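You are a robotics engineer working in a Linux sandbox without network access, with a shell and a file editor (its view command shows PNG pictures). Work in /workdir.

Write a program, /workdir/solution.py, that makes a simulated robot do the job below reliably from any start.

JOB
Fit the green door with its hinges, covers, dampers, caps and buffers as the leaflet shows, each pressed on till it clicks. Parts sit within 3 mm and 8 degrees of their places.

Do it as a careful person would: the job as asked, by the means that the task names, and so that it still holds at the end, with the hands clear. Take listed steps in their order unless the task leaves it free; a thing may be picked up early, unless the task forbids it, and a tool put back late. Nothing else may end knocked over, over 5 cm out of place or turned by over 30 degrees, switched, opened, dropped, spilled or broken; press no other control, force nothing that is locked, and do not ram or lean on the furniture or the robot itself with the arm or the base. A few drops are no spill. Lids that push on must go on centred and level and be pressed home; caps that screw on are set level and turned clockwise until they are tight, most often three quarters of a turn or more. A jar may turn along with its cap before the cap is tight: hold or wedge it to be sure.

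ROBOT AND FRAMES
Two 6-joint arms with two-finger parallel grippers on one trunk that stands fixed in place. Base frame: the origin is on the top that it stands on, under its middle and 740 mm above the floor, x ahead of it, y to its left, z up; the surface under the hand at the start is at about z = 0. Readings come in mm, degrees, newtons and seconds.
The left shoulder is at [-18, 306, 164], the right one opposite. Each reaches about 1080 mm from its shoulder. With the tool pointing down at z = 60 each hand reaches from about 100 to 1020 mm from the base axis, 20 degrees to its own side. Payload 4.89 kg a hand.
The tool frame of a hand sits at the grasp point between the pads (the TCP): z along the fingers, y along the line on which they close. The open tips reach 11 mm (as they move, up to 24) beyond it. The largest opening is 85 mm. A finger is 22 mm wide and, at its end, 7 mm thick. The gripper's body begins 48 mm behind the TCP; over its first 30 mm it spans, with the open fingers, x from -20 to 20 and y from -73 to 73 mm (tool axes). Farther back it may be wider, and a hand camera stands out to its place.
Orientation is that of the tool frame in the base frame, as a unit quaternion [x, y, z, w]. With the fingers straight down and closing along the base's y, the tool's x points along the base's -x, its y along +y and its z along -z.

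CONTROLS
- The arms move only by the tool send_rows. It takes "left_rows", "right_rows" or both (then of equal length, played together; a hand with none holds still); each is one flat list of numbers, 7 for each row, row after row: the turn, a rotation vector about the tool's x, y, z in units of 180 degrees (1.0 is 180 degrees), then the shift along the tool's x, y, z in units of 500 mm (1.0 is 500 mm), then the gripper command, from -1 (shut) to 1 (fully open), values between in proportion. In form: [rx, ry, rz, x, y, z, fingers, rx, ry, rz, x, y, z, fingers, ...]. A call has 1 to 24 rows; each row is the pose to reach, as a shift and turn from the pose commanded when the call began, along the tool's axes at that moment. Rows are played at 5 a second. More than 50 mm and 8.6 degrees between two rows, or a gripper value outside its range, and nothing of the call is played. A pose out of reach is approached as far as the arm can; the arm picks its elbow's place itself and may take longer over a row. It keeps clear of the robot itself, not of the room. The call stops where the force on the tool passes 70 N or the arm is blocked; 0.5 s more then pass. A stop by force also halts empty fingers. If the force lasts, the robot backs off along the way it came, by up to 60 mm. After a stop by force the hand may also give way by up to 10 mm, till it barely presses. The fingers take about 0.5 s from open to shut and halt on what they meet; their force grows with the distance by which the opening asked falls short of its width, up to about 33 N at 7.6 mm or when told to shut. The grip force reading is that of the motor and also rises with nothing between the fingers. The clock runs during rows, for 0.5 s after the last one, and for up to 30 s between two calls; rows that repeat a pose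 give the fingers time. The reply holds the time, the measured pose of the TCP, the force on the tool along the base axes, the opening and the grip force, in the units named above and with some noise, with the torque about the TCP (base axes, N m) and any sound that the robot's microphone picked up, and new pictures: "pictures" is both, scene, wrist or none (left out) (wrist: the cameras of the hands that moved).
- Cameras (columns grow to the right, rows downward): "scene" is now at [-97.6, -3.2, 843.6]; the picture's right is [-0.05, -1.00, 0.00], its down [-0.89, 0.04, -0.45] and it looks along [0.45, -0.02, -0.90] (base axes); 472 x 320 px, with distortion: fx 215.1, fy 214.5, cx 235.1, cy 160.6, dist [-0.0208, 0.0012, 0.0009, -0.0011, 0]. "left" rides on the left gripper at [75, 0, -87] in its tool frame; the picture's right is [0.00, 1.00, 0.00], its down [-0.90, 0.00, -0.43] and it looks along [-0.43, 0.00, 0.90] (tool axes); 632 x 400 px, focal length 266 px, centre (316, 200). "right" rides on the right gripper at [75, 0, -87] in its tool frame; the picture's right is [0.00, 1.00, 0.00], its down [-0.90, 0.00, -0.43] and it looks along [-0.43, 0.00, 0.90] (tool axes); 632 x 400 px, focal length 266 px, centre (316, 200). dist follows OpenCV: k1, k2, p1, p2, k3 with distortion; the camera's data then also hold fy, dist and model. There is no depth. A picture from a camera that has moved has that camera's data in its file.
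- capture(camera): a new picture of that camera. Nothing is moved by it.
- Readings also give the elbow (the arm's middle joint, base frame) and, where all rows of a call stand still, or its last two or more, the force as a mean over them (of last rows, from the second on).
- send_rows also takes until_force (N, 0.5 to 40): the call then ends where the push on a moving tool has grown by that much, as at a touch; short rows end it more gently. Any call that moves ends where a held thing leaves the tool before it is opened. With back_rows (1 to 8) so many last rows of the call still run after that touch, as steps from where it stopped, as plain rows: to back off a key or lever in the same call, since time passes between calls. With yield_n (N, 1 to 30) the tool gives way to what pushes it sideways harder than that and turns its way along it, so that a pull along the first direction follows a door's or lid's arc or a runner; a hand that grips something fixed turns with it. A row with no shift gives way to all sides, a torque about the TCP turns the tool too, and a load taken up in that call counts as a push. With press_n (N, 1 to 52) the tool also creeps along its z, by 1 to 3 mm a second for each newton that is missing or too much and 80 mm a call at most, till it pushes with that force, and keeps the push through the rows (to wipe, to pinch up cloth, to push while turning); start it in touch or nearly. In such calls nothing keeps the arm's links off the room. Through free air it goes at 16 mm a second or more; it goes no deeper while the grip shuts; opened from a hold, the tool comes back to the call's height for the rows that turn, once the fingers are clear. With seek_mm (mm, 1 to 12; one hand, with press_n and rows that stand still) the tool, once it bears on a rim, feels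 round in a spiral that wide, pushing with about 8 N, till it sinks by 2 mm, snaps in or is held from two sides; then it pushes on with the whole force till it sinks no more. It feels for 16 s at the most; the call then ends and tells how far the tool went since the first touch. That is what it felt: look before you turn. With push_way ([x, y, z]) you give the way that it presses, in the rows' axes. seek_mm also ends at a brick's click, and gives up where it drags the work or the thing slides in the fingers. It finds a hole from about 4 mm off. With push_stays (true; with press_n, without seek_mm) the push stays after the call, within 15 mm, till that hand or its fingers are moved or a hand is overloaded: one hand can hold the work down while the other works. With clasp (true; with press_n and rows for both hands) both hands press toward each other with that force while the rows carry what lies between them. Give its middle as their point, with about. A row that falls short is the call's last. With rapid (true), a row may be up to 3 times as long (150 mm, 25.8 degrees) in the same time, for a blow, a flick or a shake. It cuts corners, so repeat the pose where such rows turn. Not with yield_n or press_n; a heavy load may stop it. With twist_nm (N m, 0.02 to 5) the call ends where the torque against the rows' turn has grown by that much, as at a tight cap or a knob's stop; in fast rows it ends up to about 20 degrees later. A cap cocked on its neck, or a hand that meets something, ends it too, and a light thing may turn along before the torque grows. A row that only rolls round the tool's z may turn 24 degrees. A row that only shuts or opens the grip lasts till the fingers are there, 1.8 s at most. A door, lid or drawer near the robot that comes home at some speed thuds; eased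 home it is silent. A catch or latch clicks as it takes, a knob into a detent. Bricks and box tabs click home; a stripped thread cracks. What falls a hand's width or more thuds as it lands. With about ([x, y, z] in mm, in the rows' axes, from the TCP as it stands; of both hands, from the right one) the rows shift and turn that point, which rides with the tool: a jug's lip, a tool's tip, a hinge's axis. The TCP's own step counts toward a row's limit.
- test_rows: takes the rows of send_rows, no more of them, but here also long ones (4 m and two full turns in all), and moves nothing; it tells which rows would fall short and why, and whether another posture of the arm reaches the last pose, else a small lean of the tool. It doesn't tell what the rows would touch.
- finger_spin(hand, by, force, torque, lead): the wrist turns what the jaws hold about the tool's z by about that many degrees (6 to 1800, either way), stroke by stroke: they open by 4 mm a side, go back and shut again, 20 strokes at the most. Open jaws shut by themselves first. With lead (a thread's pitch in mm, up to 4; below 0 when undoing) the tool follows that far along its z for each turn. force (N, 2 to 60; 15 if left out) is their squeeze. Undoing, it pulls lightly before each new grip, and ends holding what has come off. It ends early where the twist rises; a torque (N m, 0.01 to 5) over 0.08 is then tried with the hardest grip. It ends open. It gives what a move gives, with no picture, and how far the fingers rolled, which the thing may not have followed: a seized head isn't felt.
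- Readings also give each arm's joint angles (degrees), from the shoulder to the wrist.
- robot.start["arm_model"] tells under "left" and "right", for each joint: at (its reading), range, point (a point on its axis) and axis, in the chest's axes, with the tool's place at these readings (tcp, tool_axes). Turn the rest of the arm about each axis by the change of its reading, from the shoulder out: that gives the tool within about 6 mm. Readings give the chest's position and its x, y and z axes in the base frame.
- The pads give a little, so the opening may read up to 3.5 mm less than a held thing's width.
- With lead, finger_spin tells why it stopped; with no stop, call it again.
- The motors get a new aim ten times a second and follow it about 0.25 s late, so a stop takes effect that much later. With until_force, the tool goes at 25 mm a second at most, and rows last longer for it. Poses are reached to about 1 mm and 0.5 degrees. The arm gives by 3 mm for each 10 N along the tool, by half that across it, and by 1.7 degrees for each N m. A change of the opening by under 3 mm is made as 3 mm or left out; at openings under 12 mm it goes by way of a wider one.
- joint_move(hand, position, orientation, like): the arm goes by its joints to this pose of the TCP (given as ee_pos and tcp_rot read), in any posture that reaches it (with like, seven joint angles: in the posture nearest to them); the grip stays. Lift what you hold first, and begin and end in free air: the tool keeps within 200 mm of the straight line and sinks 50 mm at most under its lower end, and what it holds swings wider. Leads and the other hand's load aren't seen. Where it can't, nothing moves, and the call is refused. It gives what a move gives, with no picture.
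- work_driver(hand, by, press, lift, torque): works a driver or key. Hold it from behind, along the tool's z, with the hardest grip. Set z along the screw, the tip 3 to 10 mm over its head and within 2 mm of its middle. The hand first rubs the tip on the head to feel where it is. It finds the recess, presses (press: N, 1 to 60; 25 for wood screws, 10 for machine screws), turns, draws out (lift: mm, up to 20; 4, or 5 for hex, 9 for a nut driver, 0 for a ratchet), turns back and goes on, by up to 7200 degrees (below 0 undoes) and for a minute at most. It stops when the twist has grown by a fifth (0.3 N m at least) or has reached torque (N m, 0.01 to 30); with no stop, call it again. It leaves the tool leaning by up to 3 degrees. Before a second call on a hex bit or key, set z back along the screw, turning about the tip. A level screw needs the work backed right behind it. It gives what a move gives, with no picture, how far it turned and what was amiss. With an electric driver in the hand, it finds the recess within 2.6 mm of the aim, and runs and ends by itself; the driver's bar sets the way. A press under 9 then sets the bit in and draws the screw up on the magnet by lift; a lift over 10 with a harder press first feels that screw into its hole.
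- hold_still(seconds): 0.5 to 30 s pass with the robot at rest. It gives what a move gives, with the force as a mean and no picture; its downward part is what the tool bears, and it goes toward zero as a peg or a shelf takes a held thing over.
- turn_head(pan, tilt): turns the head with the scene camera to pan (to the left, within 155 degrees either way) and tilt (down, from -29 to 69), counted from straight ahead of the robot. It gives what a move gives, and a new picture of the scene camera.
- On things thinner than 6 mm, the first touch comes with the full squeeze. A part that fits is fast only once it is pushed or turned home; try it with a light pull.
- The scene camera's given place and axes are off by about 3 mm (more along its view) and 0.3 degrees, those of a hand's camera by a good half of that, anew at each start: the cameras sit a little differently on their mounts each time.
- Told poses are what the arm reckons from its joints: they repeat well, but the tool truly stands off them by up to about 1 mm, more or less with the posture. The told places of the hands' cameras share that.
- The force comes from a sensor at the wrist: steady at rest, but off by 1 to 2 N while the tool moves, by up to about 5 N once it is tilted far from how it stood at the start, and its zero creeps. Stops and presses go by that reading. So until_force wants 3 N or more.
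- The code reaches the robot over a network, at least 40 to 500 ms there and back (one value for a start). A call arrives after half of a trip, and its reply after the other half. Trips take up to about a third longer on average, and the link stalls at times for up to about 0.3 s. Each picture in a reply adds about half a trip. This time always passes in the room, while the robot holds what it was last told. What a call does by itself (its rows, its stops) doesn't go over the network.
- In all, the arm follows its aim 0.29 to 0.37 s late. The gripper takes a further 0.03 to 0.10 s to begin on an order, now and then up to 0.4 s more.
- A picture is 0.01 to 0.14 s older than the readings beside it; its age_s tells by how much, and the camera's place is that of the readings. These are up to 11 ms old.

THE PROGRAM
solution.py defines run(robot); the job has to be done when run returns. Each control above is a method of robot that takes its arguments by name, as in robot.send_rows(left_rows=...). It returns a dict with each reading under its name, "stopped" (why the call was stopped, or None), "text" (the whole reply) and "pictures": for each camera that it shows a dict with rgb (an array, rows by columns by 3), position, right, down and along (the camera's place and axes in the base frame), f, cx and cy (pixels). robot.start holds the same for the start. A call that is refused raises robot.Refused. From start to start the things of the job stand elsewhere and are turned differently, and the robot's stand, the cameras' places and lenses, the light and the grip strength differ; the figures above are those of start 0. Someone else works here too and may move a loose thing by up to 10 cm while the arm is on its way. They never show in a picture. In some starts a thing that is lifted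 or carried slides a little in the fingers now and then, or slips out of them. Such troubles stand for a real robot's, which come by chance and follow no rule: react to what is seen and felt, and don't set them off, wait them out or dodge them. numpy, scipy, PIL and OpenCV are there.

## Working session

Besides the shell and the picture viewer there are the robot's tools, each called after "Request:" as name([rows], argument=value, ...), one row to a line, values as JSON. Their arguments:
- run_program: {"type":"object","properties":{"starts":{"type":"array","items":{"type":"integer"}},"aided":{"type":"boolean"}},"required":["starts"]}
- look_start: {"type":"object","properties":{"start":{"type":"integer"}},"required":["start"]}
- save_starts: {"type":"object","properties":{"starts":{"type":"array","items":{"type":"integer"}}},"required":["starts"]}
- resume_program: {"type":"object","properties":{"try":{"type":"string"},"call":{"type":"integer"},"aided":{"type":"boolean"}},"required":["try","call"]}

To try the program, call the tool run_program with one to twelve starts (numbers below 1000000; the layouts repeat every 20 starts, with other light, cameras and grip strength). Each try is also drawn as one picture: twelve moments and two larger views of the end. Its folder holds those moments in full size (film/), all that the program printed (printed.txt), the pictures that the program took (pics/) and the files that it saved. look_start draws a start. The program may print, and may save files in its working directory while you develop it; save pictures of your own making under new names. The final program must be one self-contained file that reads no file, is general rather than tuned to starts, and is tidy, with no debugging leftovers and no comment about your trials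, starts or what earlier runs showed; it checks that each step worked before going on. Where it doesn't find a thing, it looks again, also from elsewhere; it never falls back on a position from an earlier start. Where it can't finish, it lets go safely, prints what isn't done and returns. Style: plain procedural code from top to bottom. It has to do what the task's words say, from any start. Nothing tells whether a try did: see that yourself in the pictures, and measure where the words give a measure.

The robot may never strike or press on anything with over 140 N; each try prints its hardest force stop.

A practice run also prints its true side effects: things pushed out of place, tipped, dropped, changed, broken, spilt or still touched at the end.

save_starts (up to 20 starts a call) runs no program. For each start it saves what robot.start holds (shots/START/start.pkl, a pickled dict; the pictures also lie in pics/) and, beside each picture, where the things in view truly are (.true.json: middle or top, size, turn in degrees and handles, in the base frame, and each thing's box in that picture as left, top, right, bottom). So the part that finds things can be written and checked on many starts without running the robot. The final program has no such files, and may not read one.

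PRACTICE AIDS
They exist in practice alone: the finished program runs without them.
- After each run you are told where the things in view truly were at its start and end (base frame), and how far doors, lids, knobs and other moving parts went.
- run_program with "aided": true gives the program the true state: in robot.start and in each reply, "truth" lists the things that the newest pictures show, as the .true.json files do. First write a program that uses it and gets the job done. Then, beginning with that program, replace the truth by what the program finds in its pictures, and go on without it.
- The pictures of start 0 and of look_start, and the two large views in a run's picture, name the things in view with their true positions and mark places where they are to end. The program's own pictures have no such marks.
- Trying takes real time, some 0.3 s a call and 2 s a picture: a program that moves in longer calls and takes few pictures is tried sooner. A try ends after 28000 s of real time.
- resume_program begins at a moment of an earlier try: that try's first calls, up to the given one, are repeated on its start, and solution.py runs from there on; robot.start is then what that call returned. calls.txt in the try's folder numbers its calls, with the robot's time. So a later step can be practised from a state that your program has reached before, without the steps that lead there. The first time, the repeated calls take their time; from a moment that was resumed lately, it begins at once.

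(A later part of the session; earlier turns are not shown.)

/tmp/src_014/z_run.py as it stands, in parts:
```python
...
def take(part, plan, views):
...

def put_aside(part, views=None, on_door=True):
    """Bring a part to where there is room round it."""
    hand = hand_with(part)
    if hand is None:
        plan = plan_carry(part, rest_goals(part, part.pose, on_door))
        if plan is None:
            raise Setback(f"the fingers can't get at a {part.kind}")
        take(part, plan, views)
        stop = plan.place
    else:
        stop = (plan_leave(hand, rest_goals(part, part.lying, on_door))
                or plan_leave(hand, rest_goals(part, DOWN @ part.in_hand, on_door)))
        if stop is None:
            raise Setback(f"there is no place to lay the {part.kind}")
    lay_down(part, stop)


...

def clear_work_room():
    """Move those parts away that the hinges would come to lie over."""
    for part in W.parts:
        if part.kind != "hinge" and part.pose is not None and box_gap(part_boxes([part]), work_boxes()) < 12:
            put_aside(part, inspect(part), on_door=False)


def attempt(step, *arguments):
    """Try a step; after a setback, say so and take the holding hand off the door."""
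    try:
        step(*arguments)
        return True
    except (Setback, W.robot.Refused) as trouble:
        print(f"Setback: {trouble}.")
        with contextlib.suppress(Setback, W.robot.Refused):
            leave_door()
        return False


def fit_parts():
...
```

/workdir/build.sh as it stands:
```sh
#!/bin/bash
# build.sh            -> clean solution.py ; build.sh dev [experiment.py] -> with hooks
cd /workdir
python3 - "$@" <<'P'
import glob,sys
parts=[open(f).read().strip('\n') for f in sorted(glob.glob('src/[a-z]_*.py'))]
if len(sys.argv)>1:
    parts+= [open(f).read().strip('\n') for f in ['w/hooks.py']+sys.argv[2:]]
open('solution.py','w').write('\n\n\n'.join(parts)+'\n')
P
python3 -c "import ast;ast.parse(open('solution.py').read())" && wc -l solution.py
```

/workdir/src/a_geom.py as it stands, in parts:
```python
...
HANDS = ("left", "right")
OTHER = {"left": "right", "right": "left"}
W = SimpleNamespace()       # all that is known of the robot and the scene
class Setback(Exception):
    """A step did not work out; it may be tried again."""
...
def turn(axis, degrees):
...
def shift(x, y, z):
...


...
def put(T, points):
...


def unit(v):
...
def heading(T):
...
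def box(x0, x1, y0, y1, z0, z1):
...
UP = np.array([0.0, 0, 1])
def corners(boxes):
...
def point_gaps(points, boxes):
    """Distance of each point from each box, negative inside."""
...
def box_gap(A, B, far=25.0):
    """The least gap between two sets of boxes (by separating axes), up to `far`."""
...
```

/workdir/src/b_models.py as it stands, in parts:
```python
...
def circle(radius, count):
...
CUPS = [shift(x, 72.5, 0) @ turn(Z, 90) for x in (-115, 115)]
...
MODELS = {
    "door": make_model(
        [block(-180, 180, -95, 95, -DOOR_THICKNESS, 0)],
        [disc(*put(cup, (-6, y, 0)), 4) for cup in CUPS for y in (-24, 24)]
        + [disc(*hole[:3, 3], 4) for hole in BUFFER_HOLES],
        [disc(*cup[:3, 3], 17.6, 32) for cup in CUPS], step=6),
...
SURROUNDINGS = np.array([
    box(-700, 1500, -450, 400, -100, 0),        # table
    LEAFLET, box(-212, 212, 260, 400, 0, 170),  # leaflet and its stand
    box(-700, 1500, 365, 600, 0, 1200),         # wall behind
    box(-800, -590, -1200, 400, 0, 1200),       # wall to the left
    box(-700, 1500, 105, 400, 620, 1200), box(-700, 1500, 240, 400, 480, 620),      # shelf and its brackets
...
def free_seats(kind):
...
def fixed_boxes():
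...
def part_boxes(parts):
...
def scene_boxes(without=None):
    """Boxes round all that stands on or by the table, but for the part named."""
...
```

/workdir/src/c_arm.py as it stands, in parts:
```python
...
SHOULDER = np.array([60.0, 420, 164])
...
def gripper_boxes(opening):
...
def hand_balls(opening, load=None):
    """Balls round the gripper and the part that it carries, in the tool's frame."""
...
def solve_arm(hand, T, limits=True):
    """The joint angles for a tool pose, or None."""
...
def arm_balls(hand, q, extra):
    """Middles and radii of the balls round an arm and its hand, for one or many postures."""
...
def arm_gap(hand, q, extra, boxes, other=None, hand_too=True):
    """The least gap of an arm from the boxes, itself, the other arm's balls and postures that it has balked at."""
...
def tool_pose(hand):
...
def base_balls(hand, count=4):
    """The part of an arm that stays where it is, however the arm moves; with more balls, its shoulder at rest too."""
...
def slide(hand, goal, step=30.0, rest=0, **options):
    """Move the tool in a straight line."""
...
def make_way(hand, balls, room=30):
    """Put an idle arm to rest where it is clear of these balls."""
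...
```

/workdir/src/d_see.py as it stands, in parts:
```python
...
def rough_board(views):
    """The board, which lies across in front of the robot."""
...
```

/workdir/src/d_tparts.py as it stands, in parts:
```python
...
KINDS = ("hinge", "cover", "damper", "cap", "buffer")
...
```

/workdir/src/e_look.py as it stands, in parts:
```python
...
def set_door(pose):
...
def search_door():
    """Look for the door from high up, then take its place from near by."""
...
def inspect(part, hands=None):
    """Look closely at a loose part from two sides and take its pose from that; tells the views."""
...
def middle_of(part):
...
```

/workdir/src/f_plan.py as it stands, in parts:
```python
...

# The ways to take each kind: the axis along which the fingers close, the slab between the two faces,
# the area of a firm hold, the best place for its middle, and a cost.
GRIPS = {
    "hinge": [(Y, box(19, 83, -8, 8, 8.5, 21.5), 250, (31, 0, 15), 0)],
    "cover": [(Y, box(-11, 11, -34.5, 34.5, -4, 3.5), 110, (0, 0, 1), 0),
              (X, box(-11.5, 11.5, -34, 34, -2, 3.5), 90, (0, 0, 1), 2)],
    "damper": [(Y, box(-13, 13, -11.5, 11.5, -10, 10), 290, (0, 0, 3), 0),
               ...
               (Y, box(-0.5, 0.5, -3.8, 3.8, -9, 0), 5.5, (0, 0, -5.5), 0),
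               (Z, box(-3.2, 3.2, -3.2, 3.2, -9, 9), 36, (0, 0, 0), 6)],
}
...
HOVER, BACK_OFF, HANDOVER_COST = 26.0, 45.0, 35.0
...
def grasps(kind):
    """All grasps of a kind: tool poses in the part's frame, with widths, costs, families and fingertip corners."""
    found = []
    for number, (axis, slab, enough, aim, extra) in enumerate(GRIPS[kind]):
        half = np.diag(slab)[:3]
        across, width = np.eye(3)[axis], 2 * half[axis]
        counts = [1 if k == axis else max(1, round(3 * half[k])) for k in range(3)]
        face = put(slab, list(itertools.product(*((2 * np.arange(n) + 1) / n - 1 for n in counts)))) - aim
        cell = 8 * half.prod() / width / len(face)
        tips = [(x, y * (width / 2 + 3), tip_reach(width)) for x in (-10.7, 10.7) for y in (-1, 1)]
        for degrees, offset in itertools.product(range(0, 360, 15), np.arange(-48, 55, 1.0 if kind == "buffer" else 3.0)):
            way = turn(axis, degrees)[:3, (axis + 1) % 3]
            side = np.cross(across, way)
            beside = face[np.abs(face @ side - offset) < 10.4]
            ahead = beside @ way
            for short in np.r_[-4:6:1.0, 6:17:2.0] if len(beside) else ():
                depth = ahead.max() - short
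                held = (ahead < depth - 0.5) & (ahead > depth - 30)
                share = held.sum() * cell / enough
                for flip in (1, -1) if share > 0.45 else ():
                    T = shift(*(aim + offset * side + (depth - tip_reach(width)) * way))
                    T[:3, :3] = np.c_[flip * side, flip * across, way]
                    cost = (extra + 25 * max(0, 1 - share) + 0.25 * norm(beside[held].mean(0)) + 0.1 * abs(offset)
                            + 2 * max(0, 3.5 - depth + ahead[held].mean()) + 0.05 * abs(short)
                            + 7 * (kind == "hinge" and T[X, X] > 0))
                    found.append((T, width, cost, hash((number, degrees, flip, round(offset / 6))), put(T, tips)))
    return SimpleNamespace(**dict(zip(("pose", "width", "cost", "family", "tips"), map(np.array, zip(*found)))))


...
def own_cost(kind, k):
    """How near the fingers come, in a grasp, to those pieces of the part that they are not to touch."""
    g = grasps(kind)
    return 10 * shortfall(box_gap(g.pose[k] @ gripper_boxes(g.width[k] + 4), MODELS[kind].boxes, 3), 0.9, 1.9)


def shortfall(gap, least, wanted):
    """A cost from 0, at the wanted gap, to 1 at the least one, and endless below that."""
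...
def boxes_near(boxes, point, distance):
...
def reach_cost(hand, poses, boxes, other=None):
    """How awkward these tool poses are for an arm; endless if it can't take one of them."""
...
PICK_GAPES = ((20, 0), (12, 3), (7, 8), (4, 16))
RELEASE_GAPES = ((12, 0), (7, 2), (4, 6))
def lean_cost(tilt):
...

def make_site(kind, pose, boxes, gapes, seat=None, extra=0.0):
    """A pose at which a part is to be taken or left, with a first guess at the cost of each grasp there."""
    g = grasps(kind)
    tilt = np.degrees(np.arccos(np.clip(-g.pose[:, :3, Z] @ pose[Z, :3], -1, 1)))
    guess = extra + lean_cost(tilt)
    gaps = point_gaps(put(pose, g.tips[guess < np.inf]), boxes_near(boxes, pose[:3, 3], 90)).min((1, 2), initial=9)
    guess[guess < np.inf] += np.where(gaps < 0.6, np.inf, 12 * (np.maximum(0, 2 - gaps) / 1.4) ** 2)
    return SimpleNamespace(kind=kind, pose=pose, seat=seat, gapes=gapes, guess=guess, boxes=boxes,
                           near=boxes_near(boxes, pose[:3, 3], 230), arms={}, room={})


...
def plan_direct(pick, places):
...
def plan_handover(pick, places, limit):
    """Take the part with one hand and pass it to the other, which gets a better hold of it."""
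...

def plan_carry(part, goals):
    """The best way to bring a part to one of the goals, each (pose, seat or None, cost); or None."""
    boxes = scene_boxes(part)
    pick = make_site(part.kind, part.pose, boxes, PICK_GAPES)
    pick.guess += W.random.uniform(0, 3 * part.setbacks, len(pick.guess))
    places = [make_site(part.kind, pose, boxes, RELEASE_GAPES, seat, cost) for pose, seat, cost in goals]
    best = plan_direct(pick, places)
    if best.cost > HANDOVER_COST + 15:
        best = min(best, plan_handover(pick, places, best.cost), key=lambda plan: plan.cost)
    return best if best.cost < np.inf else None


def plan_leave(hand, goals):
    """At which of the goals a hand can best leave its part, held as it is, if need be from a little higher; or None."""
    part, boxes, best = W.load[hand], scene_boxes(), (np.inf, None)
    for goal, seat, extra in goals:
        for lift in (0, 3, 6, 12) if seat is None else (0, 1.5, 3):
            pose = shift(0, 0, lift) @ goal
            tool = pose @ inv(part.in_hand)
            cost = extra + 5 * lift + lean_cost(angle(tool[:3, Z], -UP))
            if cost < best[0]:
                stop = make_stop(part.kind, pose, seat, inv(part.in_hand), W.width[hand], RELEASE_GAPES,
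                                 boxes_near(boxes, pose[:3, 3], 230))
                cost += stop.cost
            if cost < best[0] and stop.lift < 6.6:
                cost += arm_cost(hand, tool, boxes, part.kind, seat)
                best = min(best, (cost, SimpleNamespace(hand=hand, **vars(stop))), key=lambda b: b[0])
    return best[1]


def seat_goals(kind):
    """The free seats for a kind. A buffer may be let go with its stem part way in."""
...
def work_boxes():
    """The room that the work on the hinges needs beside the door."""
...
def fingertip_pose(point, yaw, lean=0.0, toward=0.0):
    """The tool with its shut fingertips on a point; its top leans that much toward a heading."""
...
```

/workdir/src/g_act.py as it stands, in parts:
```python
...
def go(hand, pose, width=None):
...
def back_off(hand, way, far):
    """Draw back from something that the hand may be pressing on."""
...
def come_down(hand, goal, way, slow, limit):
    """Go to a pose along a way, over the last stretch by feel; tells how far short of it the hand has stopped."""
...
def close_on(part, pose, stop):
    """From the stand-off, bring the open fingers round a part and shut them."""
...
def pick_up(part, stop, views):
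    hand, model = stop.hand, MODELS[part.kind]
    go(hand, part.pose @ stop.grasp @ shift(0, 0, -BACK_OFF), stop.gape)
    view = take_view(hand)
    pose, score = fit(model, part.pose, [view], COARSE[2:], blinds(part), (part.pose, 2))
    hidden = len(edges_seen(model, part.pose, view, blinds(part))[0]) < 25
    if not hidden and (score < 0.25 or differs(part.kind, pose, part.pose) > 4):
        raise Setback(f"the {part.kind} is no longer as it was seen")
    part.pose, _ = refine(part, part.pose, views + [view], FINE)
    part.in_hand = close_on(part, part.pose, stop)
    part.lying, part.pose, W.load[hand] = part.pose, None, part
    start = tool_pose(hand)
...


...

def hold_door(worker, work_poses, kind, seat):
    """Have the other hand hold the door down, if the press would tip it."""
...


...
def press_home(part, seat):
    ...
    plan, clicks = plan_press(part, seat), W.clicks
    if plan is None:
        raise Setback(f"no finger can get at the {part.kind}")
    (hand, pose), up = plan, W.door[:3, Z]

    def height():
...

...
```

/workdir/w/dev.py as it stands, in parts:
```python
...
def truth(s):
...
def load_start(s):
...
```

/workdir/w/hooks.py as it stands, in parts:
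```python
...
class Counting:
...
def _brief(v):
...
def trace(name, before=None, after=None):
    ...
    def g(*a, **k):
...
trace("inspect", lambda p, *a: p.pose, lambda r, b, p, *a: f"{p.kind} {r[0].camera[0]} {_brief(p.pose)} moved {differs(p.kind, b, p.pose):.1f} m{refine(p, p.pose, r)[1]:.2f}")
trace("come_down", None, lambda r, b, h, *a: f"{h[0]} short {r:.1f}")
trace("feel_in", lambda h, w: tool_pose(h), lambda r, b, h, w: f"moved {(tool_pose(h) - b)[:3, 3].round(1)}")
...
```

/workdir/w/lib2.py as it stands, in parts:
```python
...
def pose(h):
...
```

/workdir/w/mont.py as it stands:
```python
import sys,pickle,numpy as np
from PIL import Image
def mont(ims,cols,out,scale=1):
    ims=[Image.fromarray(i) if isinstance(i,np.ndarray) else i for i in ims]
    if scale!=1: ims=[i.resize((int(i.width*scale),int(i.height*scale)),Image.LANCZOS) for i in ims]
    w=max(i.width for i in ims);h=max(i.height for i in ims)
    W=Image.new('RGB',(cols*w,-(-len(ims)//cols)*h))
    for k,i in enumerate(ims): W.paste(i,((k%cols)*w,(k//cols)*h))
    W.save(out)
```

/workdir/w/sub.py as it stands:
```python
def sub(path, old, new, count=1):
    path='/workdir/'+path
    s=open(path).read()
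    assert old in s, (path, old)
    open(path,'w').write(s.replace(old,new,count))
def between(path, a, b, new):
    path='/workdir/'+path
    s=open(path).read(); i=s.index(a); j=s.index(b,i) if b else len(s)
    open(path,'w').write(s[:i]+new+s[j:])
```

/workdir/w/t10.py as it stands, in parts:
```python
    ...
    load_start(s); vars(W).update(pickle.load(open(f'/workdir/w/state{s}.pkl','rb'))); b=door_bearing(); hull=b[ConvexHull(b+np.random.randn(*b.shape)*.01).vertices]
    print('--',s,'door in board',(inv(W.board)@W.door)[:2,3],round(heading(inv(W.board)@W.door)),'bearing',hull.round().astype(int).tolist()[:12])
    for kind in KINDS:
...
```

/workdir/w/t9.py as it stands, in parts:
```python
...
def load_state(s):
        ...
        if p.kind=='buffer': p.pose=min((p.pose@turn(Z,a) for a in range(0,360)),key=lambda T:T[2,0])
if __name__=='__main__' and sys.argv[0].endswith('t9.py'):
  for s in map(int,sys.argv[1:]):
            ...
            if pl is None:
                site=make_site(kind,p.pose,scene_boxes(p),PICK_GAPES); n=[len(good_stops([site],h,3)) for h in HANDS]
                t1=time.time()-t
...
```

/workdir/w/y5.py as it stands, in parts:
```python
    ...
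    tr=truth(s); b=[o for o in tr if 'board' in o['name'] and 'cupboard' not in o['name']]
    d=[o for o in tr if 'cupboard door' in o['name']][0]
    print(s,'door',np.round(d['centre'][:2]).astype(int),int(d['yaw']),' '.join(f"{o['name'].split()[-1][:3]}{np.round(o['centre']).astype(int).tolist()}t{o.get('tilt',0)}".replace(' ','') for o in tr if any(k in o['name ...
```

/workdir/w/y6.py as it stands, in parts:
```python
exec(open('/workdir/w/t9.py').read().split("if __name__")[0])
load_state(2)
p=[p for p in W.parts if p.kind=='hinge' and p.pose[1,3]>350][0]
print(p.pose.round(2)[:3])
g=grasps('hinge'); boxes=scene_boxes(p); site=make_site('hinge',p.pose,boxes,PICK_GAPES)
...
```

```bash
cd /workdir; cat > w/y7.py <<'E'
exec(open('/workdir/w/t9.py').read().split("if __name__")[0])
print(sorted({o['name'] for s in range(20) for o in truth(s)}))
for s in range(20):
    v=load_start(s); b=rough_board(v); d=[o for o in truth(s) if 'cupboard door' in o['name']][0]
    D=shift(*d['centre'][:2],34)@turn(Z,d['yaw']); R=inv(b)@D
    W.door=D
    print(s,b[:2,3].round(),round(heading(b)),'door in board',R[:2,3].round(),round(heading(R)),'gap',round(box_gap(work_boxes(),b@SURROUNDINGS[1:3],200)),[round(float(norm(put(D@c,(60,0,0))[:2]-np.array([60,420*np.sign(put(D@c,(60,0,0))[1])])))) for c in CUPS],[put(D@c,(66,0,0))[:2].round().tolist() for c in CUPS])
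for s in (12,0,3): load_state(s); print(s,(inv(W.board)@W.door)[:2,3],heading(inv(W.board)@W.door),box_gap(work_boxes(),W.board@SURROUNDINGS[1:3],200))
E
python3 w/y7.py
```

```text
['arm cap', 'cracked rubber mount', 'cup cover', 'cup hinge', 'door buffer', 'green cupboard door', 'hinge damper', 'hinge parts board', 'leaflet', 'new rubber mount', 'pad plate', 'spares block']
0 [365. -15.] -90 door in board [ 20. -36.] -179 gap 200 [301, 368] [[193.0, -152.0], [189.0, 78.0]]
1 [310.  38.] -90 door in board [-21. -54.] 37 gap 9 [301, 527] [[297.0, 233.0], [436.0, 50.0]]
2 [365.  92.] -90 door in board [ 40. -51.] -176 gap 200 [371, 286] [[184.0, -72.0], [168.0, 157.0]]
3 [365.  90.] -90 door in board [ -0. -35.] 0 gap 35 [456, 564] [[468.0, 205.0], [468.0, -25.0]]
4 [362.  90.] -90 door in board [-72. -54.] -78 gap 56 [533, 443] [[450.0, 50.0], [225.0, 3.0]]
5 [365.  90.] -90 door in board [-11. -72.] -173 gap 200 [407, 238] [[170.0, -30.0], [142.0, 198.0]]
6 [355. 105.] -90 door in board [ 23. -49.] 96 gap 90 [248, 397] [[177.0, 208.0], [406.0, 232.0]]
7 [363. -13.] -90 door in board [ -2. -58.] -22 gap 22 [556, 412] [[476.0, 44.0], [390.0, -170.0]]
8 [310.  90.] -90 door in board [  0. -30.] 0 gap 30 [413, 529] [[418.0, 205.0], [418.0, -25.0]]
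9 [362.  40.] -90 door in board [ 35. -62.] 10 gap 42 [449, 515] [[417.0, 142.0], [457.0, -84.0]]
10 [315. -10.] -90 door in board [ -9. -67.] -95 gap 107 [402, 303] [[350.0, -149.0], [121.0, -129.0]]
11 [310.   2.] -90 door in board [-39. -53.] -76 gap 51 [496, 326] [[402.0, -66.0], [179.0, -121.0]]
12 [365.  38.] -90 door in board [-0. 49.] -1 gap -47 [558, 592] [[554.0, 151.0], [550.0, -79.0]]
13 [360.  42.] -90 door in board [  6. -63.] -147 gap 200 [344, 365] [[243.0, -136.0], [118.0, 57.0]]
14 [362.  88.] -90 door in board [-32.  -6.] -177 gap 200 [451, 250] [[225.0, -3.0], [213.0, 227.0]]
15 [360.  88.] -90 door in board [ -3. -30.] 0 gap 30 [456, 564] [[468.0, 205.0], [468.0, -25.0]]
16 [365.  92.] -90 door in board [-90. -39.] 97 gap 82 [181, 375] [[195.0, 306.0], [423.0, 334.0]]
17 [365.  -8.] -90 door in board [-68. -62.] -97 gap 105 [478, 380] [[400.0, -91.0], [172.0, -63.0]]
18 [362.  85.] -90 door in board [-21. -66.] 49 gap 25 [274, 502] [[300.0, 286.0], [474.0, 135.0]]
19 [350. 102.] -92 door in board [ 23. -17.] 179 gap 200 [414, 262] [[188.0, -28.0], [200.0, 202.0]]
12 [ 1.6  49.12] -1.5386712890492689 -48.417701919253716
0 [ 24.77 -36.14] -179.41802076483242 200
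3 [ -0.12 -34.92] -0.03991434212430303 35.306197981955876
```

```bash
cd /workdir; cat > /tmp/e.py <<'E'
exec(open('/workdir/w/sub.py').read())
between('src/f_plan.py','def plan_carry(part, goals):','def plan_leave(','''def plan_carry(part, goals):
    """The best way to bring a part to one of the goals, each (pose, seat or None, cost); or None.

    A hinge that lies askew may be left to right itself between the shutting fingers.
    """
    boxes, best = scene_boxes(part), SimpleNamespace(cost=np.inf)
    places = [make_site(part.kind, pose, boxes, RELEASE_GAPES, seat, cost) for pose, seat, cost in goals]
    for degrees in (0, 15, 28) if part.kind == "hinge" else (0,):
        if 3 * degrees >= best.cost:
            break
        twist = shift(0, 0, 15) @ turn(X, -degrees * np.sign(part.pose[Z, Y])) @ shift(0, 0, -15) if degrees else np.eye(4)
        pick = make_site(part.kind, part.pose @ twist, boxes, PICK_GAPES[:1 if degrees else None], extra=3 * degrees)
        pick.guess += W.random.uniform(0, 3 * part.setbacks, len(pick.guess))
        plan = plan_direct(pick, places)
        if plan.cost > HANDOVER_COST + 15 + 3 * degrees:
            plan = min(plan, plan_handover(pick, places, plan.cost), key=lambda plan: plan.cost)
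        if plan.cost < best.cost:
            best, plan.pick.twist = plan, twist
    return best if best.cost < np.inf else None


''')
sub('src/g_act.py','go(hand, part.pose @ stop.grasp @ shift(0, 0, -BACK_OFF), stop.gape)\n    view','go(hand, part.pose @ stop.twist @ stop.grasp @ shift(0, 0, -BACK_OFF), stop.gape)\n    view')
sub('src/g_act.py','part.in_hand = close_on(part, part.pose, stop)','part.in_hand = close_on(part, part.pose @ stop.twist, stop)')
sub('src/f_plan.py','''               (Z, box(-3.2, 3.2, -3.2, 3.2, -9, 9), 36, (0, 0, 0), 6)],''','''               (Z, box(-3.2, 3.2, -3.2, 3.2, -9, 9), 36, (0, 0, 0), 6),
               (Y, box(-3, -2, -6.7, 6.7, 1, 8), 1.5, (-2.5, 0, 4.5), PINCH)],''')
sub('src/f_plan.py','''# The ways to take each kind:''','''PINCH = 100         # the cost of a mere pinch with the fingers' corners, which is no good for fitting a part
# The ways to take each kind:''')
sub('src/f_plan.py','''    guess = extra + lean_cost(tilt)
''','''    guess = extra + lean_cost(tilt) + np.where((g.cost >= PINCH) & (seat is not None), np.inf, 0)
''')
E
python3 /tmp/e.py; time python3 w/t9.py 2 3 2>&1 | cut -c1-420
```

```text
-- 2 []

   hinge [194. 416.  16.] NONE [0, 0] 2 aside: None 9
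 hin c14 rw16t2>rw16t15 0s; cov c23 rw69t6>rw69t15 1s; cov c9 lw69t4>lw69t0 0s; dam c5 lw23t3>lw23t0 1s; dam c4 rw23t5>rw23t0 0s; cap c15 rw22t4>rw22t0 1s; cap c13 rw22t24>rw22t0 1s; buf c56 rw8t2=H=lw14t0L3 14s;
   buffer [381. 431.  15.] NONE [3, 3] 13 aside: (16, 'lw18t4', 'lw18t0', array([321., 303.,  16.])) 14

-- 3 []
 hin c2 rw16t9>rw16t0 0s; hin c4 lw16t9>lw16t15 0s; cov c27 rw23t15>rw23t0 0s; cov c29 lw23t15>lw23t15 0s; dam c4 rw23t2>rw23t0 0s; dam c11 lw23t15>lw23t15 0s; cap c8 lw22t4>lw22t0 0s; cap c18 rw22t15>rw22t15 1s;
   buffer [ 417. -170.   19.] NONE [2, 2] 4 aside: (160, 'rw13t27', 'rw13t30', array([ 321., -196.,   16.])) 10
 buf c64 lw8t18=H=rw14t15L3 2s;
real	0m55.815s
user	0m53.772s
sys	0m0.894s
```

```bash
cd /workdir; sed -i "s/^print(p.pose.round(2)\[:3\])/p.pose=p.pose@shift(0, 0, 15) @ turn(X, -float(sys.argv[1]) * np.sign(p.pose[Z, Y])) @ shift(0, 0, -15); print(p.pose.round(2)[:3])/" w/y6.py; python3 w/y6.py 28 | grep -v ikNone; python3 w/y6.py 42 | grep -v ikNone
```

```text
[[ -0.42   0.89  -0.16 204.37]
 [ -0.86  -0.45  -0.23 447.51]
 [ -0.28   0.04   0.96  18.31]]
2944
left
   (-0.4, -0.8, -0.5, -1.0) [-30, -40, -50]
   (-0.4, -0.8, -0.5, 1.0) ['ik(5,)']
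   (-0.3, -0.6, -0.7, -1.0) [-30, -40, -50, 'ik(2,)']
   (-0.3, -0.6, -0.7, 1.0) ['ik(2, 5)', 'ik(5,)']
   (-0.2, -0.4, -0.9, -1.0) ['ik(2,)']
   (-0.2, -0.4, -0.9, 1.0) ['ik(2, 5)', 'ik(2,)']
   (0.4, 0.8, -0.5, -1.0) ['ik(2,)']
   (0.4, 0.8, -0.5, 1.0) ['ik(2,)']
right
   (0.0, 0.0, -1.0, -1.0) [-20]
   (0.0, 0.0, -1.0, 1.0) [-20, -30, -40, -50]
   (0.2, 0.2, -1.0, -1.0) [-20]
   (0.2, 0.2, -1.0, 1.0) [-50]
   (0.3, 0.4, -0.9, -1.0) [-10, -20, 0]
   (0.3, 0.4, -0.9, 1.0) [-40, 'ik(5,)']
   (0.3, 0.6, -0.7, -1.0) [-10, -20]
   (0.3, 0.6, -0.7, 1.0) ['ik(5,)']
   (0.4, 0.8, -0.5, -1.0) [-40]
   (0.4, 0.8, -0.5, 1.0) ['ik(5,)']
[[ -0.42   0.9    0.06 201.07]
 [ -0.86  -0.38  -0.33 449.04]
 [ -0.28  -0.19   0.94  18.59]]
2636
left
   (-0.4, -0.7, -0.5, -1.0) [-20, -30, -40]
   (-0.4, -0.7, -0.5, 1.0) [-10, -20, -30]
   (-0.4, -0.6, -0.7, -1.0) [-20, -30, -50, -60, 'ik(2,)']
   (-0.4, -0.6, -0.7, 1.0) [-10, -30, 0, 10, 'ik(2,)']
   (-0.3, -0.4, -0.9, -1.0) [-40, -50, 'ik(2,)']
   (-0.3, -0.4, -0.9, 1.0) [-10, -20, 'ik(2,)']
   (-0.3, -0.1, -1.0, -1.0) ['ik(2,)']
   (-0.3, -0.1, -1.0, 1.0) ['ik(2,)']
   (-0.2, 0.1, -1.0, -1.0) ['ik(2,)']
   (-0.2, 0.1, -1.0, 1.0) ['ik(2,)']
   (-0.1, 0.3, -0.9, -1.0) ['ik(2,)']
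   (-0.1, 0.3, -0.9, 1.0) ['ik(2,)']
   (0.1, 0.5, -0.8, -1.0) ['ik(2,)']
   (0.1, 0.5, -0.8, 1.0) ['ik(2,)']
   (0.2, 0.7, -0.7, -1.0) ['ik(2,)']
   (0.2, 0.7, -0.7, 1.0) ['ik(2,)']
   (0.3, 0.8, -0.5, -1.0) ['ik(2,)']
   (0.3, 0.8, -0.5, 1.0) ['ik(2,)']
right
   (-0.3, -0.1, -1.0, -1.0) [10, 'ik()']
   (-0.3, -0.1, -1.0, 1.0) ['ik(5,)']
   (-0.2, 0.1, -1.0, -1.0) [10]
   (-0.2, 0.1, -1.0, 1.0) ['ik(5,)']
   (-0.1, 0.3, -0.9, -1.0) [10]
   (-0.1, 0.3, -0.9, 1.0) ['ik(5,)']
   (0.1, 0.5, -0.8, -1.0) [10, 20]
   (0.1, 0.5, -0.8, 1.0) ['ik(5,)']
   (0.2, 0.7, -0.7, -1.0) [0, 10]
   (0.2, 0.7, -0.7, 1.0) [-20, -30]
   (0.3, 0.8, -0.5, -1.0) [-20, -30]
   (0.3, 0.8, -0.5, 1.0) [-30]
```

```bash
cd /workdir; cat > /tmp/e.py <<'E'
exec(open('/workdir/w/sub.py').read())
between('src/f_plan.py','def plan_carry(part, goals):','def plan_leave(','''def plan_carry(part, goals):
    """The best way to bring a part to one of the goals, each (pose, seat or None, cost); or None."""
    boxes = scene_boxes(part)
    pick = make_site(part.kind, part.pose, boxes, PICK_GAPES)
    pick.guess += W.random.uniform(0, 3 * part.setbacks, len(pick.guess))
    places = [make_site(part.kind, pose, boxes, RELEASE_GAPES, seat, cost) for pose, seat, cost in goals]
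    best = plan_direct(pick, places)
    if best.cost > HANDOVER_COST + 15:
        best = min(best, plan_handover(pick, places, best.cost), key=lambda plan: plan.cost)
    return best if best.cost < np.inf else None


''')
sub('src/g_act.py','go(hand, part.pose @ stop.twist @ stop.grasp @','go(hand, part.pose @ stop.grasp @')
sub('src/g_act.py','close_on(part, part.pose @ stop.twist, stop)','close_on(part, part.pose, stop)')
open('/workdir/src/f_plan.py','a').write('''

def shove_moves(part):
    """The shifts by which a part can slide along the ground, each with the cost of the place that it comes to."""
    model, moves = MODELS[part.kind], []
    points, middle = put(part.pose, model.at) + UP, middle_of(part)
    boxes = boxes_near(scene_boxes(part), middle, 320)
    higher = boxes[corners(boxes)[:, :, Z].max(1) > points[:, Z].min() + 2]
    least = min(0, point_gaps(points, higher).min(initial=0)) - 1
    for way in np.c_[circle(1, 24), np.zeros(24)] @ W.board[:3, :3].T:
        for far in range(10, 190, 10):
            room = point_gaps(points + way * far, higher).min(initial=99)
            if room < least or (middle + way * far)[X] < 130:
                break
            if far % 30 == 0:
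                reach = norm(np.abs(middle + way * far)[:2] - SHOULDER[:2])
                cost = far / 30 + max(0, 280 - reach) / 4 + max(0, 25 - room) / 2 + W.random.uniform(0, 4)
                moves.append((cost, way * far))
    return sorted(moves, key=lambda move: move[0])


def plan_shove(thing, boxes, moves, width):
    """How a hand with its fingers that far open can push a thing, given by its boxes, by one of the moves; or None."""
    fingers, best = gripper_boxes(width), (np.inf, None)
    middle = np.average(thing[:, :3, 3], 0, np.abs(np.linalg.det(thing)))
    leans = [(0, 0)] + list(itertools.product((20, 35, 50), range(0, 360, 45)))
    for (extra, move), (lean, toward), flip in itertools.product(moves, leans, (0, 180)):
        way, cost = unit(move), extra + lean_cost(lean)
        yaw = math.degrees(math.atan2(way[Y], way[X]))
        pose = fingertip_pose(middle, yaw + flip, lean, yaw + toward)
        cost += width * abs(pose[Z, Y]) / 2
        if cost >= best[0]:
            continue
        tips = corners(pose @ fingers)[..., Z].min()
        pose = shift(0, 0, max(corners(thing)[..., Z].min(), 0) + 4 - tips) @ pose
        while box_gap(pose @ fingers, thing) < 4:
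            pose = shift(*-2 * way) @ pose
        path = [shift(*share * (move + 5 * way)) @ pose for share in np.linspace(0, 1, 7)]
        cost += 8 * shortfall(min(box_gap(T @ fingers, boxes, 4) for T in path), 1.5, 4)
        for hand in HANDS if cost < best[0] else ():
            total = cost + sum(reach_cost(hand, [T, shift(0, 0, BACK_OFF) @ T], boxes) for T in path[::3]) / 3
            if total < best[0]:
                best = total, SimpleNamespace(hand=hand, start=pose, end=path[-1], width=width)
    return best[1]
''')
sub('src/g_act.py','def hold_door(','''def shove(plan):
    """Push a thing along the ground with the fingertips; tells by how much the hand has moved."""
    hand = plan.hand
    go(hand, shift(0, 0, BACK_OFF) @ plan.start, plan.width)
    make_way(OTHER[hand], arm_balls(hand, solve_arm(hand, plan.end), hand_balls(plan.width)), 65)
    if come_down(hand, plan.start, -UP, 15, 5) < 3:
        slide(hand, plan.end, 5, until_force=15)
    moved = (tool_pose(hand) - plan.start)[:3, 3] * (1, 1, 0)
    back_off(hand, unit((plan.start - plan.end)[:3, 3]), 5)
    back_off(hand, UP, BACK_OFF)
    return moved


def hold_door(''')
sub('src/z_run.py','''        if plan is None:
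            raise Setback(f"the fingers can't get at a {part.kind}")
        take(part, plan, views)
''','''        if plan is None:
            return shove_aside(part)
        take(part, plan, views)
''')
sub('src/z_run.py','def put_aside(','''def shove_aside(part):
    plan = plan_shove(part_boxes([part]), scene_boxes(part), shove_moves(part), 24 * (part.kind in ("hinge", "cover")))
    if plan is None:
        raise Setback(f"the fingers can't get at a {part.kind}")
    part.pose = shift(*shove(plan)) @ part.pose


def put_aside(''')
between('src/z_run.py','def clear_work_room():','def attempt(','''def clear_work_room():
    """Push the door back if it lies too near the leaflet. Take those parts away that door or hinges would run into."""
    far = min(-box_gap(work_boxes(), W.board @ SURROUNDINGS[1:3]), 46)
    move = -W.board[:3, Y] * far * (far > 8)
    room = shift(*move) @ np.concatenate([work_boxes(), W.door @ MODELS["door"].boxes[:int(far > 8)]])
    for part in W.parts:
        if part.kind != "hinge" and part.pose is not None and box_gap(part_boxes([part]), room) < 12:
            put_aside(part, inspect(part), on_door=False)
    if far > 8:
        others = np.concatenate([fixed_boxes(), part_boxes(W.parts)])
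        plan = plan_shove(W.door @ MODELS["door"].boxes, others, [(0, move)], 80)
        if plan is None:
            raise Setback("the door can't be pushed off the leaflet")
        W.door_known = False
        set_door(shift(*shove(plan)) @ W.door)
        search_door()


''')
E
python3 /tmp/e.py; cat > w/y8.py <<'E'
exec(open('/workdir/w/t9.py').read().split("if __name__")[0])
load_state(2)
p=[p for p in W.parts if p.kind=='hinge' and p.pose[1,3]>350][0]
t=time.time(); mv=shove_moves(p); print(len(mv),[(round(c),m[:2].round().tolist()) for c,m in mv[:6]])
pl=plan_shove(part_boxes([p]),scene_boxes(p),mv,24); print(pl,time.time()-t)
if pl:
    p.pose=pl.end@inv(pl.start)@p.pose; pl=plan_carry(p,seat_goals('hinge')); print(pl and pl.cost)
load_state(12)
far = min(-box_gap(work_boxes(), W.board @ SURROUNDINGS[1:3]), 46); move=-W.board[:3,Y]*far
room = shift(*move) @ np.concatenate([work_boxes(), W.door @ MODELS["door"].boxes])
print([(p.kind,round(box_gap(part_boxes([p]), room,99))) for p in W.parts])
pl=plan_shove(W.door @ MODELS["door"].boxes, np.concatenate([fixed_boxes(), part_boxes(W.parts)]), [(0, move)], 80); print(pl)
set_door(shift(*move)@W.door)
for kind in KINDS:
    for p in [p for p in W.parts if p.kind==kind]:
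        pl=plan_carry(p,seat_goals(kind)); print(kind,pl and round(pl.cost),end='; ')
        p.seat=pl.place.seat if pl else free_seats(kind)[0]; p.pose=W.door@p.seat
E
python3 w/y8.py
```

```text
46 [(21, [-0.0, 180.0]), (29, [-0.0, 150.0]), (30, [-47.0, -174.0]), (30, [-47.0, 174.0]), (32, [-39.0, -145.0]), (34, [-0.0, 120.0])]
None 16.248652696609497
[('hinge', 99), ('hinge', 89), ('cover', 68), ('cover', 99), ('damper', 28), ('damper', 75), ('cap', 99), ('cap', 99), ('buffer', 99), ('buffer', 15)]
namespace(hand='left', start=array([[  0.97,   0.03,   0.24, 522.4 ],
       [ -0.03,  -0.97,   0.24,  31.75],
       [  0.24,  -0.24,  -0.94,  44.93],
       [  0.  ,   0.  ,   0.  ,   1.  ]]), end=array([[  0.97,   0.03,   0.24, 471.4 ],
       [ -0.03,  -0.97,   0.24,  31.82],
       [  0.24,  -0.24,  -0.94,  44.93],
       [  0.  ,   0.  ,   0.  ,   1.  ]]), width=80)
hinge 6; hinge 7; cover 20; cover 27; damper 6; damper 4; cap 13; cap 20; buffer 68; buffer None; 
```

```bash
cd /workdir; cat > w/y9.py <<'E'
exec(open('/workdir/w/t9.py').read().split("if __name__")[0])
load_state(2)
p=[p for p in W.parts if p.kind=='hinge' and p.pose[1,3]>350][0]
print(W.board[:2,3], put(p.pose,MODELS['hinge'].points).min(0), put(p.pose,MODELS['hinge'].points).max(0))
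boxes=scene_boxes(p)
for pt in (190,360),(190,420),(190,480):
  for hand in HANDS:
    out=[]
    for lean,toward,yaw in itertools.product((0,20,35,50,60),range(0,360,45),(90,270,0,180)):
        T=fingertip_pose((*pt,8),yaw,lean,toward); q=solve_arm(hand,T)
        if q is not None:
            g=arm_gap(hand,q,hand_balls(0)[:6],boxes,base_balls(OTHER[hand]),hand_too=False)
            if g>0: out.append(f"{lean}/{toward}/{yaw}:{g:.0f},{box_gap(T@gripper_boxes(24),boxes):.0f},{reach_cost(hand,[T,shift(0,0,45)@T],boxes):.0f}")
    print(pt,hand,' '.join(out[:22]))
E
python3 w/y9.py
```

```text
[364.5   89.47] [157.27 368.37  -0.11] [240.09 475.17  41.97]
(190, 360) left 35/0/90:65,-6,2 35/0/270:29,-6,3 35/0/0:13,2,6 35/0/180:42,2,3 35/315/90:61,-4,2 35/315/270:46,-4,2 35/315/0:23,-4,3 35/315/180:55,-4,2 50/0/90:48,-10,0 50/0/270:48,-10,0 50/0/0:48,-0,0 50/45/90:16,-9,7 50/45/270:18,-9,inf 50/45/0:12,-8,inf 50/45/180:31,-8,3 50/270/90:30,-1,2 50/270/270:24,-1,3 50/270/0:30,-7,2 50/270/180:30,-7,2 50/315/90:37,-13,0 50/315/270:37,-9,0 50/315/0:37,-8,0
(190, 360) right 0/0/90:8,5,26 0/45/90:8,5,26 0/90/90:8,5,26 0/135/90:8,5,26 0/180/90:8,5,26 0/225/90:8,5,26 0/270/90:8,5,26 0/315/90:8,5,26 20/0/90:40,-2,0 20/0/270:20,-2,6 20/0/0:6,4,inf 20/0/180:34,4,0 20/45/90:19,-2,2 20/45/270:0,-2,inf 20/45/180:11,1,29 20/270/90:33,1,1 20/270/270:13,1,32 20/270/0:4,2,inf 20/270/180:22,2,48 20/315/90:46,-2,0 20/315/270:24,-2,4 20/315/0:16,1,61
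(190, 420) left 35/0/90:47,-6,2 35/0/270:35,-6,2 35/0/0:18,2,4 35/0/180:46,2,2 35/45/270:15,-4,inf 35/45/0:8,-4,inf 35/45/180:26,-4,4 35/315/90:42,-4,inf 35/315/270:28,-4,inf 35/315/0:3,-4,inf 50/0/90:48,-10,0 50/0/270:48,-10,0 50/0/0:48,-0,0 50/0/180:48,-6,1 50/45/90:29,-9,1 50/45/270:35,-9,1 50/45/0:35,-8,2 50/45/180:35,-8,1 50/315/90:45,-9,1 50/315/270:37,-9,1 50/315/0:39,-8,1 50/315/180:45,-8,2
(190, 420) right 20/0/90:31,-2,0 20/0/270:5,-2,inf 20/0/180:21,4,2 20/270/90:12,1,26 20/315/90:30,-2,0 20/315/180:11,1,27 35/0/90:50,-6,0 35/0/270:30,-6,0 35/0/0:26,2,0 35/0/180:42,2,0 35/270/90:22,-1,6 35/315/90:48,-4,0 35/315/270:20,-4,6 35/315/0:14,-4,30 35/315/180:36,-4,0 50/0/90:48,-10,inf 50/0/270:40,-10,inf 50/0/0:48,-0,inf 50/0/180:48,-6,inf 50/270/90:28,-1,0 50/270/180:18,-7,14 50/315/90:45,-9,0
(190, 480) left 35/0/90:51,-6,2 35/0/270:49,-6,2 35/0/0:41,2,2 35/0/180:64,2,2 35/45/90:20,-4,3 35/45/270:41,-4,1 35/45/0:39,-4,2 35/45/180:41,-4,1 50/0/90:44,-10,0 50/0/270:44,-10,0 50/0/0:44,-0,0 50/0/180:44,-13,0 50/315/90:48,-9,3 50/315/270:37,-9,3 50/315/0:28,-8,4 60/0/90:22,-19,1 60/0/270:22,-19,1 60/0/0:22,-3,1 60/0/180:22,-24,2 60/315/90:28,-17,1 60/315/270:28,-17,1 60/315/0:28,-13,1
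(190, 480) right 20/315/90:20,-2,1 20/315/270:0,-2,inf 20/315/180:11,1,29 35/270/90:5,-1,inf 35/315/90:47,-4,0 35/315/270:14,-4,19 35/315/0:1,-4,inf 35/315/180:29,-4,0 50/270/90:10,-1,29 50/315/90:48,-9,0 50/315/270:29,-9,0 50/315/0:23,-8,1 50/315/180:48,-8,0 60/315/90:22,-17,1 60/315/270:22,-17,1 60/315/0:22,-13,1 60/315/180:22,-16,1
```

```bash
cd /workdir; cat > /tmp/e.py <<'E'
exec(open('/workdir/w/sub.py').read())
between('src/f_plan.py','def plan_shove(',None,'''def plan_shove(thing, boxes, moves, heights, spread):
    """How a hand can push a thing, given by its boxes, by one of the moves; or None.

    Its fingertips are at one of these heights, and spread that far or else shut.
    """
    middle, best = np.average(thing[:, :3, 3], 0, np.abs(np.linalg.det(thing))), (np.inf, None)
    leans = [(0, 0)] + list(itertools.product((20, 35, 50), range(0, 360, 45)))
    shapes = {(spread, 0), (spread, 180), (0, 0), (0, 90), (0, 180), (0, 270)}
    for (extra, move), (lean, toward), (width, roll), height in itertools.product(moves, leans, shapes, heights):
        way, fingers = unit(move), gripper_boxes(width)
        yaw = math.degrees(math.atan2(way[Y], way[X]))
        pose = fingertip_pose(middle, yaw + roll, lean, yaw + toward)
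        cost = extra + lean_cost(lean) + width * abs(pose[Z, Y]) + (spread - width) / 3 + (height - heights[0]) / 2
        if cost >= best[0] or all(solve_arm(hand, pose) is None for hand in HANDS):
            continue
        pose = shift(0, 0, height - corners(pose @ fingers)[..., Z].min()) @ pose
        while box_gap(pose @ fingers, thing) < 3:
            pose = shift(*-2 * way) @ pose
        path = [shift(*share * (move + 4 * way)) @ pose for share in np.linspace(0, 1, 7)]
        cost += 8 * shortfall(min(box_gap(T @ fingers, boxes, 4) for T in path), 1.5, 4)
        for hand in HANDS if cost < best[0] else ():
            total = cost + sum(reach_cost(hand, [T, shift(0, 0, BACK_OFF) @ T], boxes) for T in path[::3]) / 3
            if total < best[0]:
                best = total, SimpleNamespace(hand=hand, start=pose, end=path[-1], width=width)
    return best[1]
''')
sub('src/z_run.py','''    plan = plan_shove(part_boxes([part]), scene_boxes(part), shove_moves(part), 24 * (part.kind in ("hinge", "cover")))
''','''    levels = put(part.pose, MODELS[part.kind].points)[:, Z]
    plan = plan_shove(part_boxes([part]), scene_boxes(part), shove_moves(part)[:15],
                      np.arange(levels.min() + 4, levels.max() - 3, 8)[:2], 24 * (part.kind in ("hinge", "cover")))
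''')
sub('src/z_run.py','others, [(0, move)], 80)','others, [(0, move)], [W.door[Z, 3] - 9], 80)')
sub('w/y8.py',"pl=plan_shove(part_boxes([p]),scene_boxes(p),mv,24)","pl=plan_shove(part_boxes([p]),scene_boxes(p),mv[:15],[4,12],24)")
sub('w/y8.py',"[(0, move)], 80)","[(0, move)], [25], 80)")
E
python3 /tmp/e.py; python3 w/y8.py
```

```text
46 [(21, [-0.0, 180.0]), (29, [-0.0, 150.0]), (30, [-47.0, -174.0]), (30, [-47.0, 174.0]), (32, [-39.0, -145.0]), (34, [-0.0, 120.0])]
namespace(hand='right', start=array([[  0.91,  -0.09,  -0.41, 208.07],
       [  0.09,  -0.91,   0.41, 373.41],
       [ -0.41,  -0.41,  -0.82,  30.92],
       [  0.  ,   0.  ,   0.  ,   1.  ]]), end=array([[  0.91,  -0.09,  -0.41, 208.06],
       [  0.09,  -0.91,   0.41, 557.41],
       [ -0.41,  -0.41,  -0.82,  30.92],
       [  0.  ,   0.  ,   0.  ,   1.  ]]), width=0) 1.9976286888122559
None
[('hinge', 99), ('hinge', 89), ('cover', 68), ('cover', 99), ('damper', 28), ('damper', 75), ('cap', 99), ('cap', 99), ('buffer', 99), ('buffer', 15)]
namespace(hand='left', start=array([[ -1.  ,   0.  ,   0.  , 526.26],
       [  0.  ,   1.  ,   0.  ,  37.6 ],
       [  0.  ,   0.  ,  -1.  ,  37.75],
       [  0.  ,   0.  ,   0.  ,   1.  ]]), end=array([[ -1.  ,   0.  ,   0.  , 476.26],
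       [  0.  ,   1.  ,   0.  ,  37.67],
       [  0.  ,   0.  ,  -1.  ,  37.75],
       [  0.  ,   0.  ,   0.  ,   1.  ]]), width=80)
hinge 6; hinge 7; cover 20; cover 27; damper 6; damper 4; cap 13; cap 20; buffer 68; buffer None; 
```

```bash
cd /workdir; cat > /tmp/e.py <<'E'
exec(open('/workdir/w/sub.py').read())
sub('src/f_plan.py','''    "hinge": [(Y, box(19, 83, -8, 8, 8.5, 21.5), 250, (31, 0, 15), 0)],''','''    "hinge": [(Y, box(19, 83, -8, 8, 8.5, 21.5), 250, (31, 0, 15), 0)]
    + [(Y, shift(0, 0, 15) @ turn(X, a) @ box(19, 83, -10.2, 10.2, -4, 4), 160, (31, 0, 15), PINCH)
       for a in (-54, -40, 40, 54)],''')
sub('src/f_plan.py','''        half = np.diag(slab)[:3]
        across, width = np.eye(3)[axis], 2 * half[axis]
''','''        half = norm(slab[:3, :3], axis=0)
        axes = slab[:3, :3] / half
        across, width = axes[:, axis], 2 * half[axis]
''')
sub('src/f_plan.py','way = turn(axis, degrees)[:3, (axis + 1) % 3]','way = axes @ turn(axis, degrees)[:3, (axis + 1) % 3]')
sub('src/f_plan.py','''    return 10 * shortfall(box_gap(g.pose[k] @ gripper_boxes(g.width[k] + 4)''','''    return 10 * shortfall(box_gap(g.pose[k] @ gripper_boxes(g.width[k] + 4 + (g.cost[k] >= PINCH))''')
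sub('src/f_plan.py','''                reach = norm(np.abs(middle + way * far)[:2] - SHOULDER[:2])
                cost = far / 30 + max(0, 280 - reach) / 4 + max(0, 25 - room) / 2 + W.random.uniform(0, 4)
''','''                end = middle + way * far
                cost = (far / 30 + max(0, 280 - norm(np.abs(end[:2]) - SHOULDER[:2])) / 4 + max(0, 25 - room) / 2
                        + norm(end - W.board[:3, 3]) / 12 + W.random.uniform(0, 4))
''')
E
python3 /tmp/e.py; time python3 w/t9.py 2 2>&1 | cut -c1-420; python3 - <<'E'
exec(open('/workdir/w/dev.py').read())
for k in KINDS:
    t=time.time(); print(k,len(grasps(k).cost),round(time.time()-t,1))
E
```

```text
-- 2 []
 hin c186 rw20t28=H=lw16t30 6s; hin c14 rw16t2>rw16t15 1s; cov c23 rw69t6>rw69t15 1s; cov c9 lw69t4>lw69t0 0s; dam c5 lw23t3>lw23t0 1s; dam c4 rw23t5>rw23t0 0s; cap c15 rw22t4>rw22t0 1s; cap c13 rw22t24>rw22t0 1s; buf c56 rw8t2=H=lw14t0L3 14s;
   buffer [381. 431.  15.] NONE [3, 3] 13 aside: (17, 'lw18t4', 'lw18t0', array([321., 363.,  16.])) 14

hinge 50342 2.8
cover 15108 0.7
damper 16580 1.0
cap 17608 1.0
buffer 33198 1.7
real	0m39.407s
user	0m38.007s
sys	0m0.651s
```

```bash
cd /workdir; cat > /tmp/e.py <<'E'
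exec(open('/workdir/w/sub.py').read())
sub('src/f_plan.py','''    guess = extra + lean_cost(tilt) + np.where((g.cost >= PINCH) & (seat is not None), np.inf, 0)
''','''    guess = extra + lean_cost(tilt) + np.where((g.cost >= PINCH) & firm, np.inf, 0)
''')
sub('src/f_plan.py','def make_site(kind, pose, boxes, gapes, seat=None, extra=0.0):','def make_site(kind, pose, boxes, gapes, firm, seat=None, extra=0.0):')
sub('src/f_plan.py','''    boxes = scene_boxes(part)
    pick = make_site(part.kind, part.pose, boxes, PICK_GAPES)
''','''    boxes, firm = scene_boxes(part), any(seat is not None for _, seat, _ in goals)
    pick = make_site(part.kind, part.pose, boxes, PICK_GAPES, firm)
''')
sub('src/f_plan.py','boxes, RELEASE_GAPES, seat, cost) for','boxes, RELEASE_GAPES, firm, seat, cost) for')
sub('src/f_plan.py','    if best.cost > HANDOVER_COST + 15:','    if best.cost > (HANDOVER_COST + 15 if firm else 3 * PINCH):')
sub('w/t9.py','scene_boxes(p),PICK_GAPES)','scene_boxes(p),PICK_GAPES,False)')
sub('w/hooks.py','trace("come_down"','trace("shove", None, lambda r, b, p: f"{p.hand} {_brief(p.start)} moved {r.round()} of {(p.end - p.start)[:3, 3].round()}")\ntrace("come_down"')
E
python3 /tmp/e.py; time python3 w/t9.py 2 16 2>&1 | cut -c1-420; ./build.sh dev
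```

```text
-- 2 []

   hinge [194. 416.  16.] NONE [1, 3] 4 aside: (161, 'rw20t9', 'rw20t42', array([353.,  75.,  46.])) 7
 hin c14 rw16t2>rw16t15 0s; cov c23 rw69t6>rw69t15 1s; cov c9 lw69t4>lw69t0 0s; dam c5 lw23t3>lw23t0 1s; dam c4 rw23t5>rw23t0 0s; cap c15 rw22t4>rw22t0 1s; cap c13 rw22t24>rw22t0 1s; buf c56 rw8t2=H=lw14t0L3 13s;
   buffer [381. 431.  15.] NONE [3, 3] 12 aside: (17, 'lw18t4', 'lw18t0', array([321., 343.,  16.])) 13

-- 16 ['damper']
 hin c20 lw16t33>lw16t32 0s; hin c30 rw16t3>rw16t17 1s; cov c44 lw23t13>lw23t15 0s; cov c47 rw69t6>rw69t2 0s; dam c36 rw39t0>rw39t2 0s; dam c33 rw23t16>rw23t17 1s;
   cap [365. 501.  11.] NONE [3, 0] 2 aside: (31, 'lw30t5', 'lw30t28', array([325., 188.,  39.])) 2
 cap c36 lw22t25>lw22t2 0s; buf c66 lw8t17=H=rw14t15L3 10s; buf c66 rw8t10=H=lw14t2L3 6s;
2428 solution.py
real	1m0.720s
user	0m59.898s
sys	0m0.298s
```

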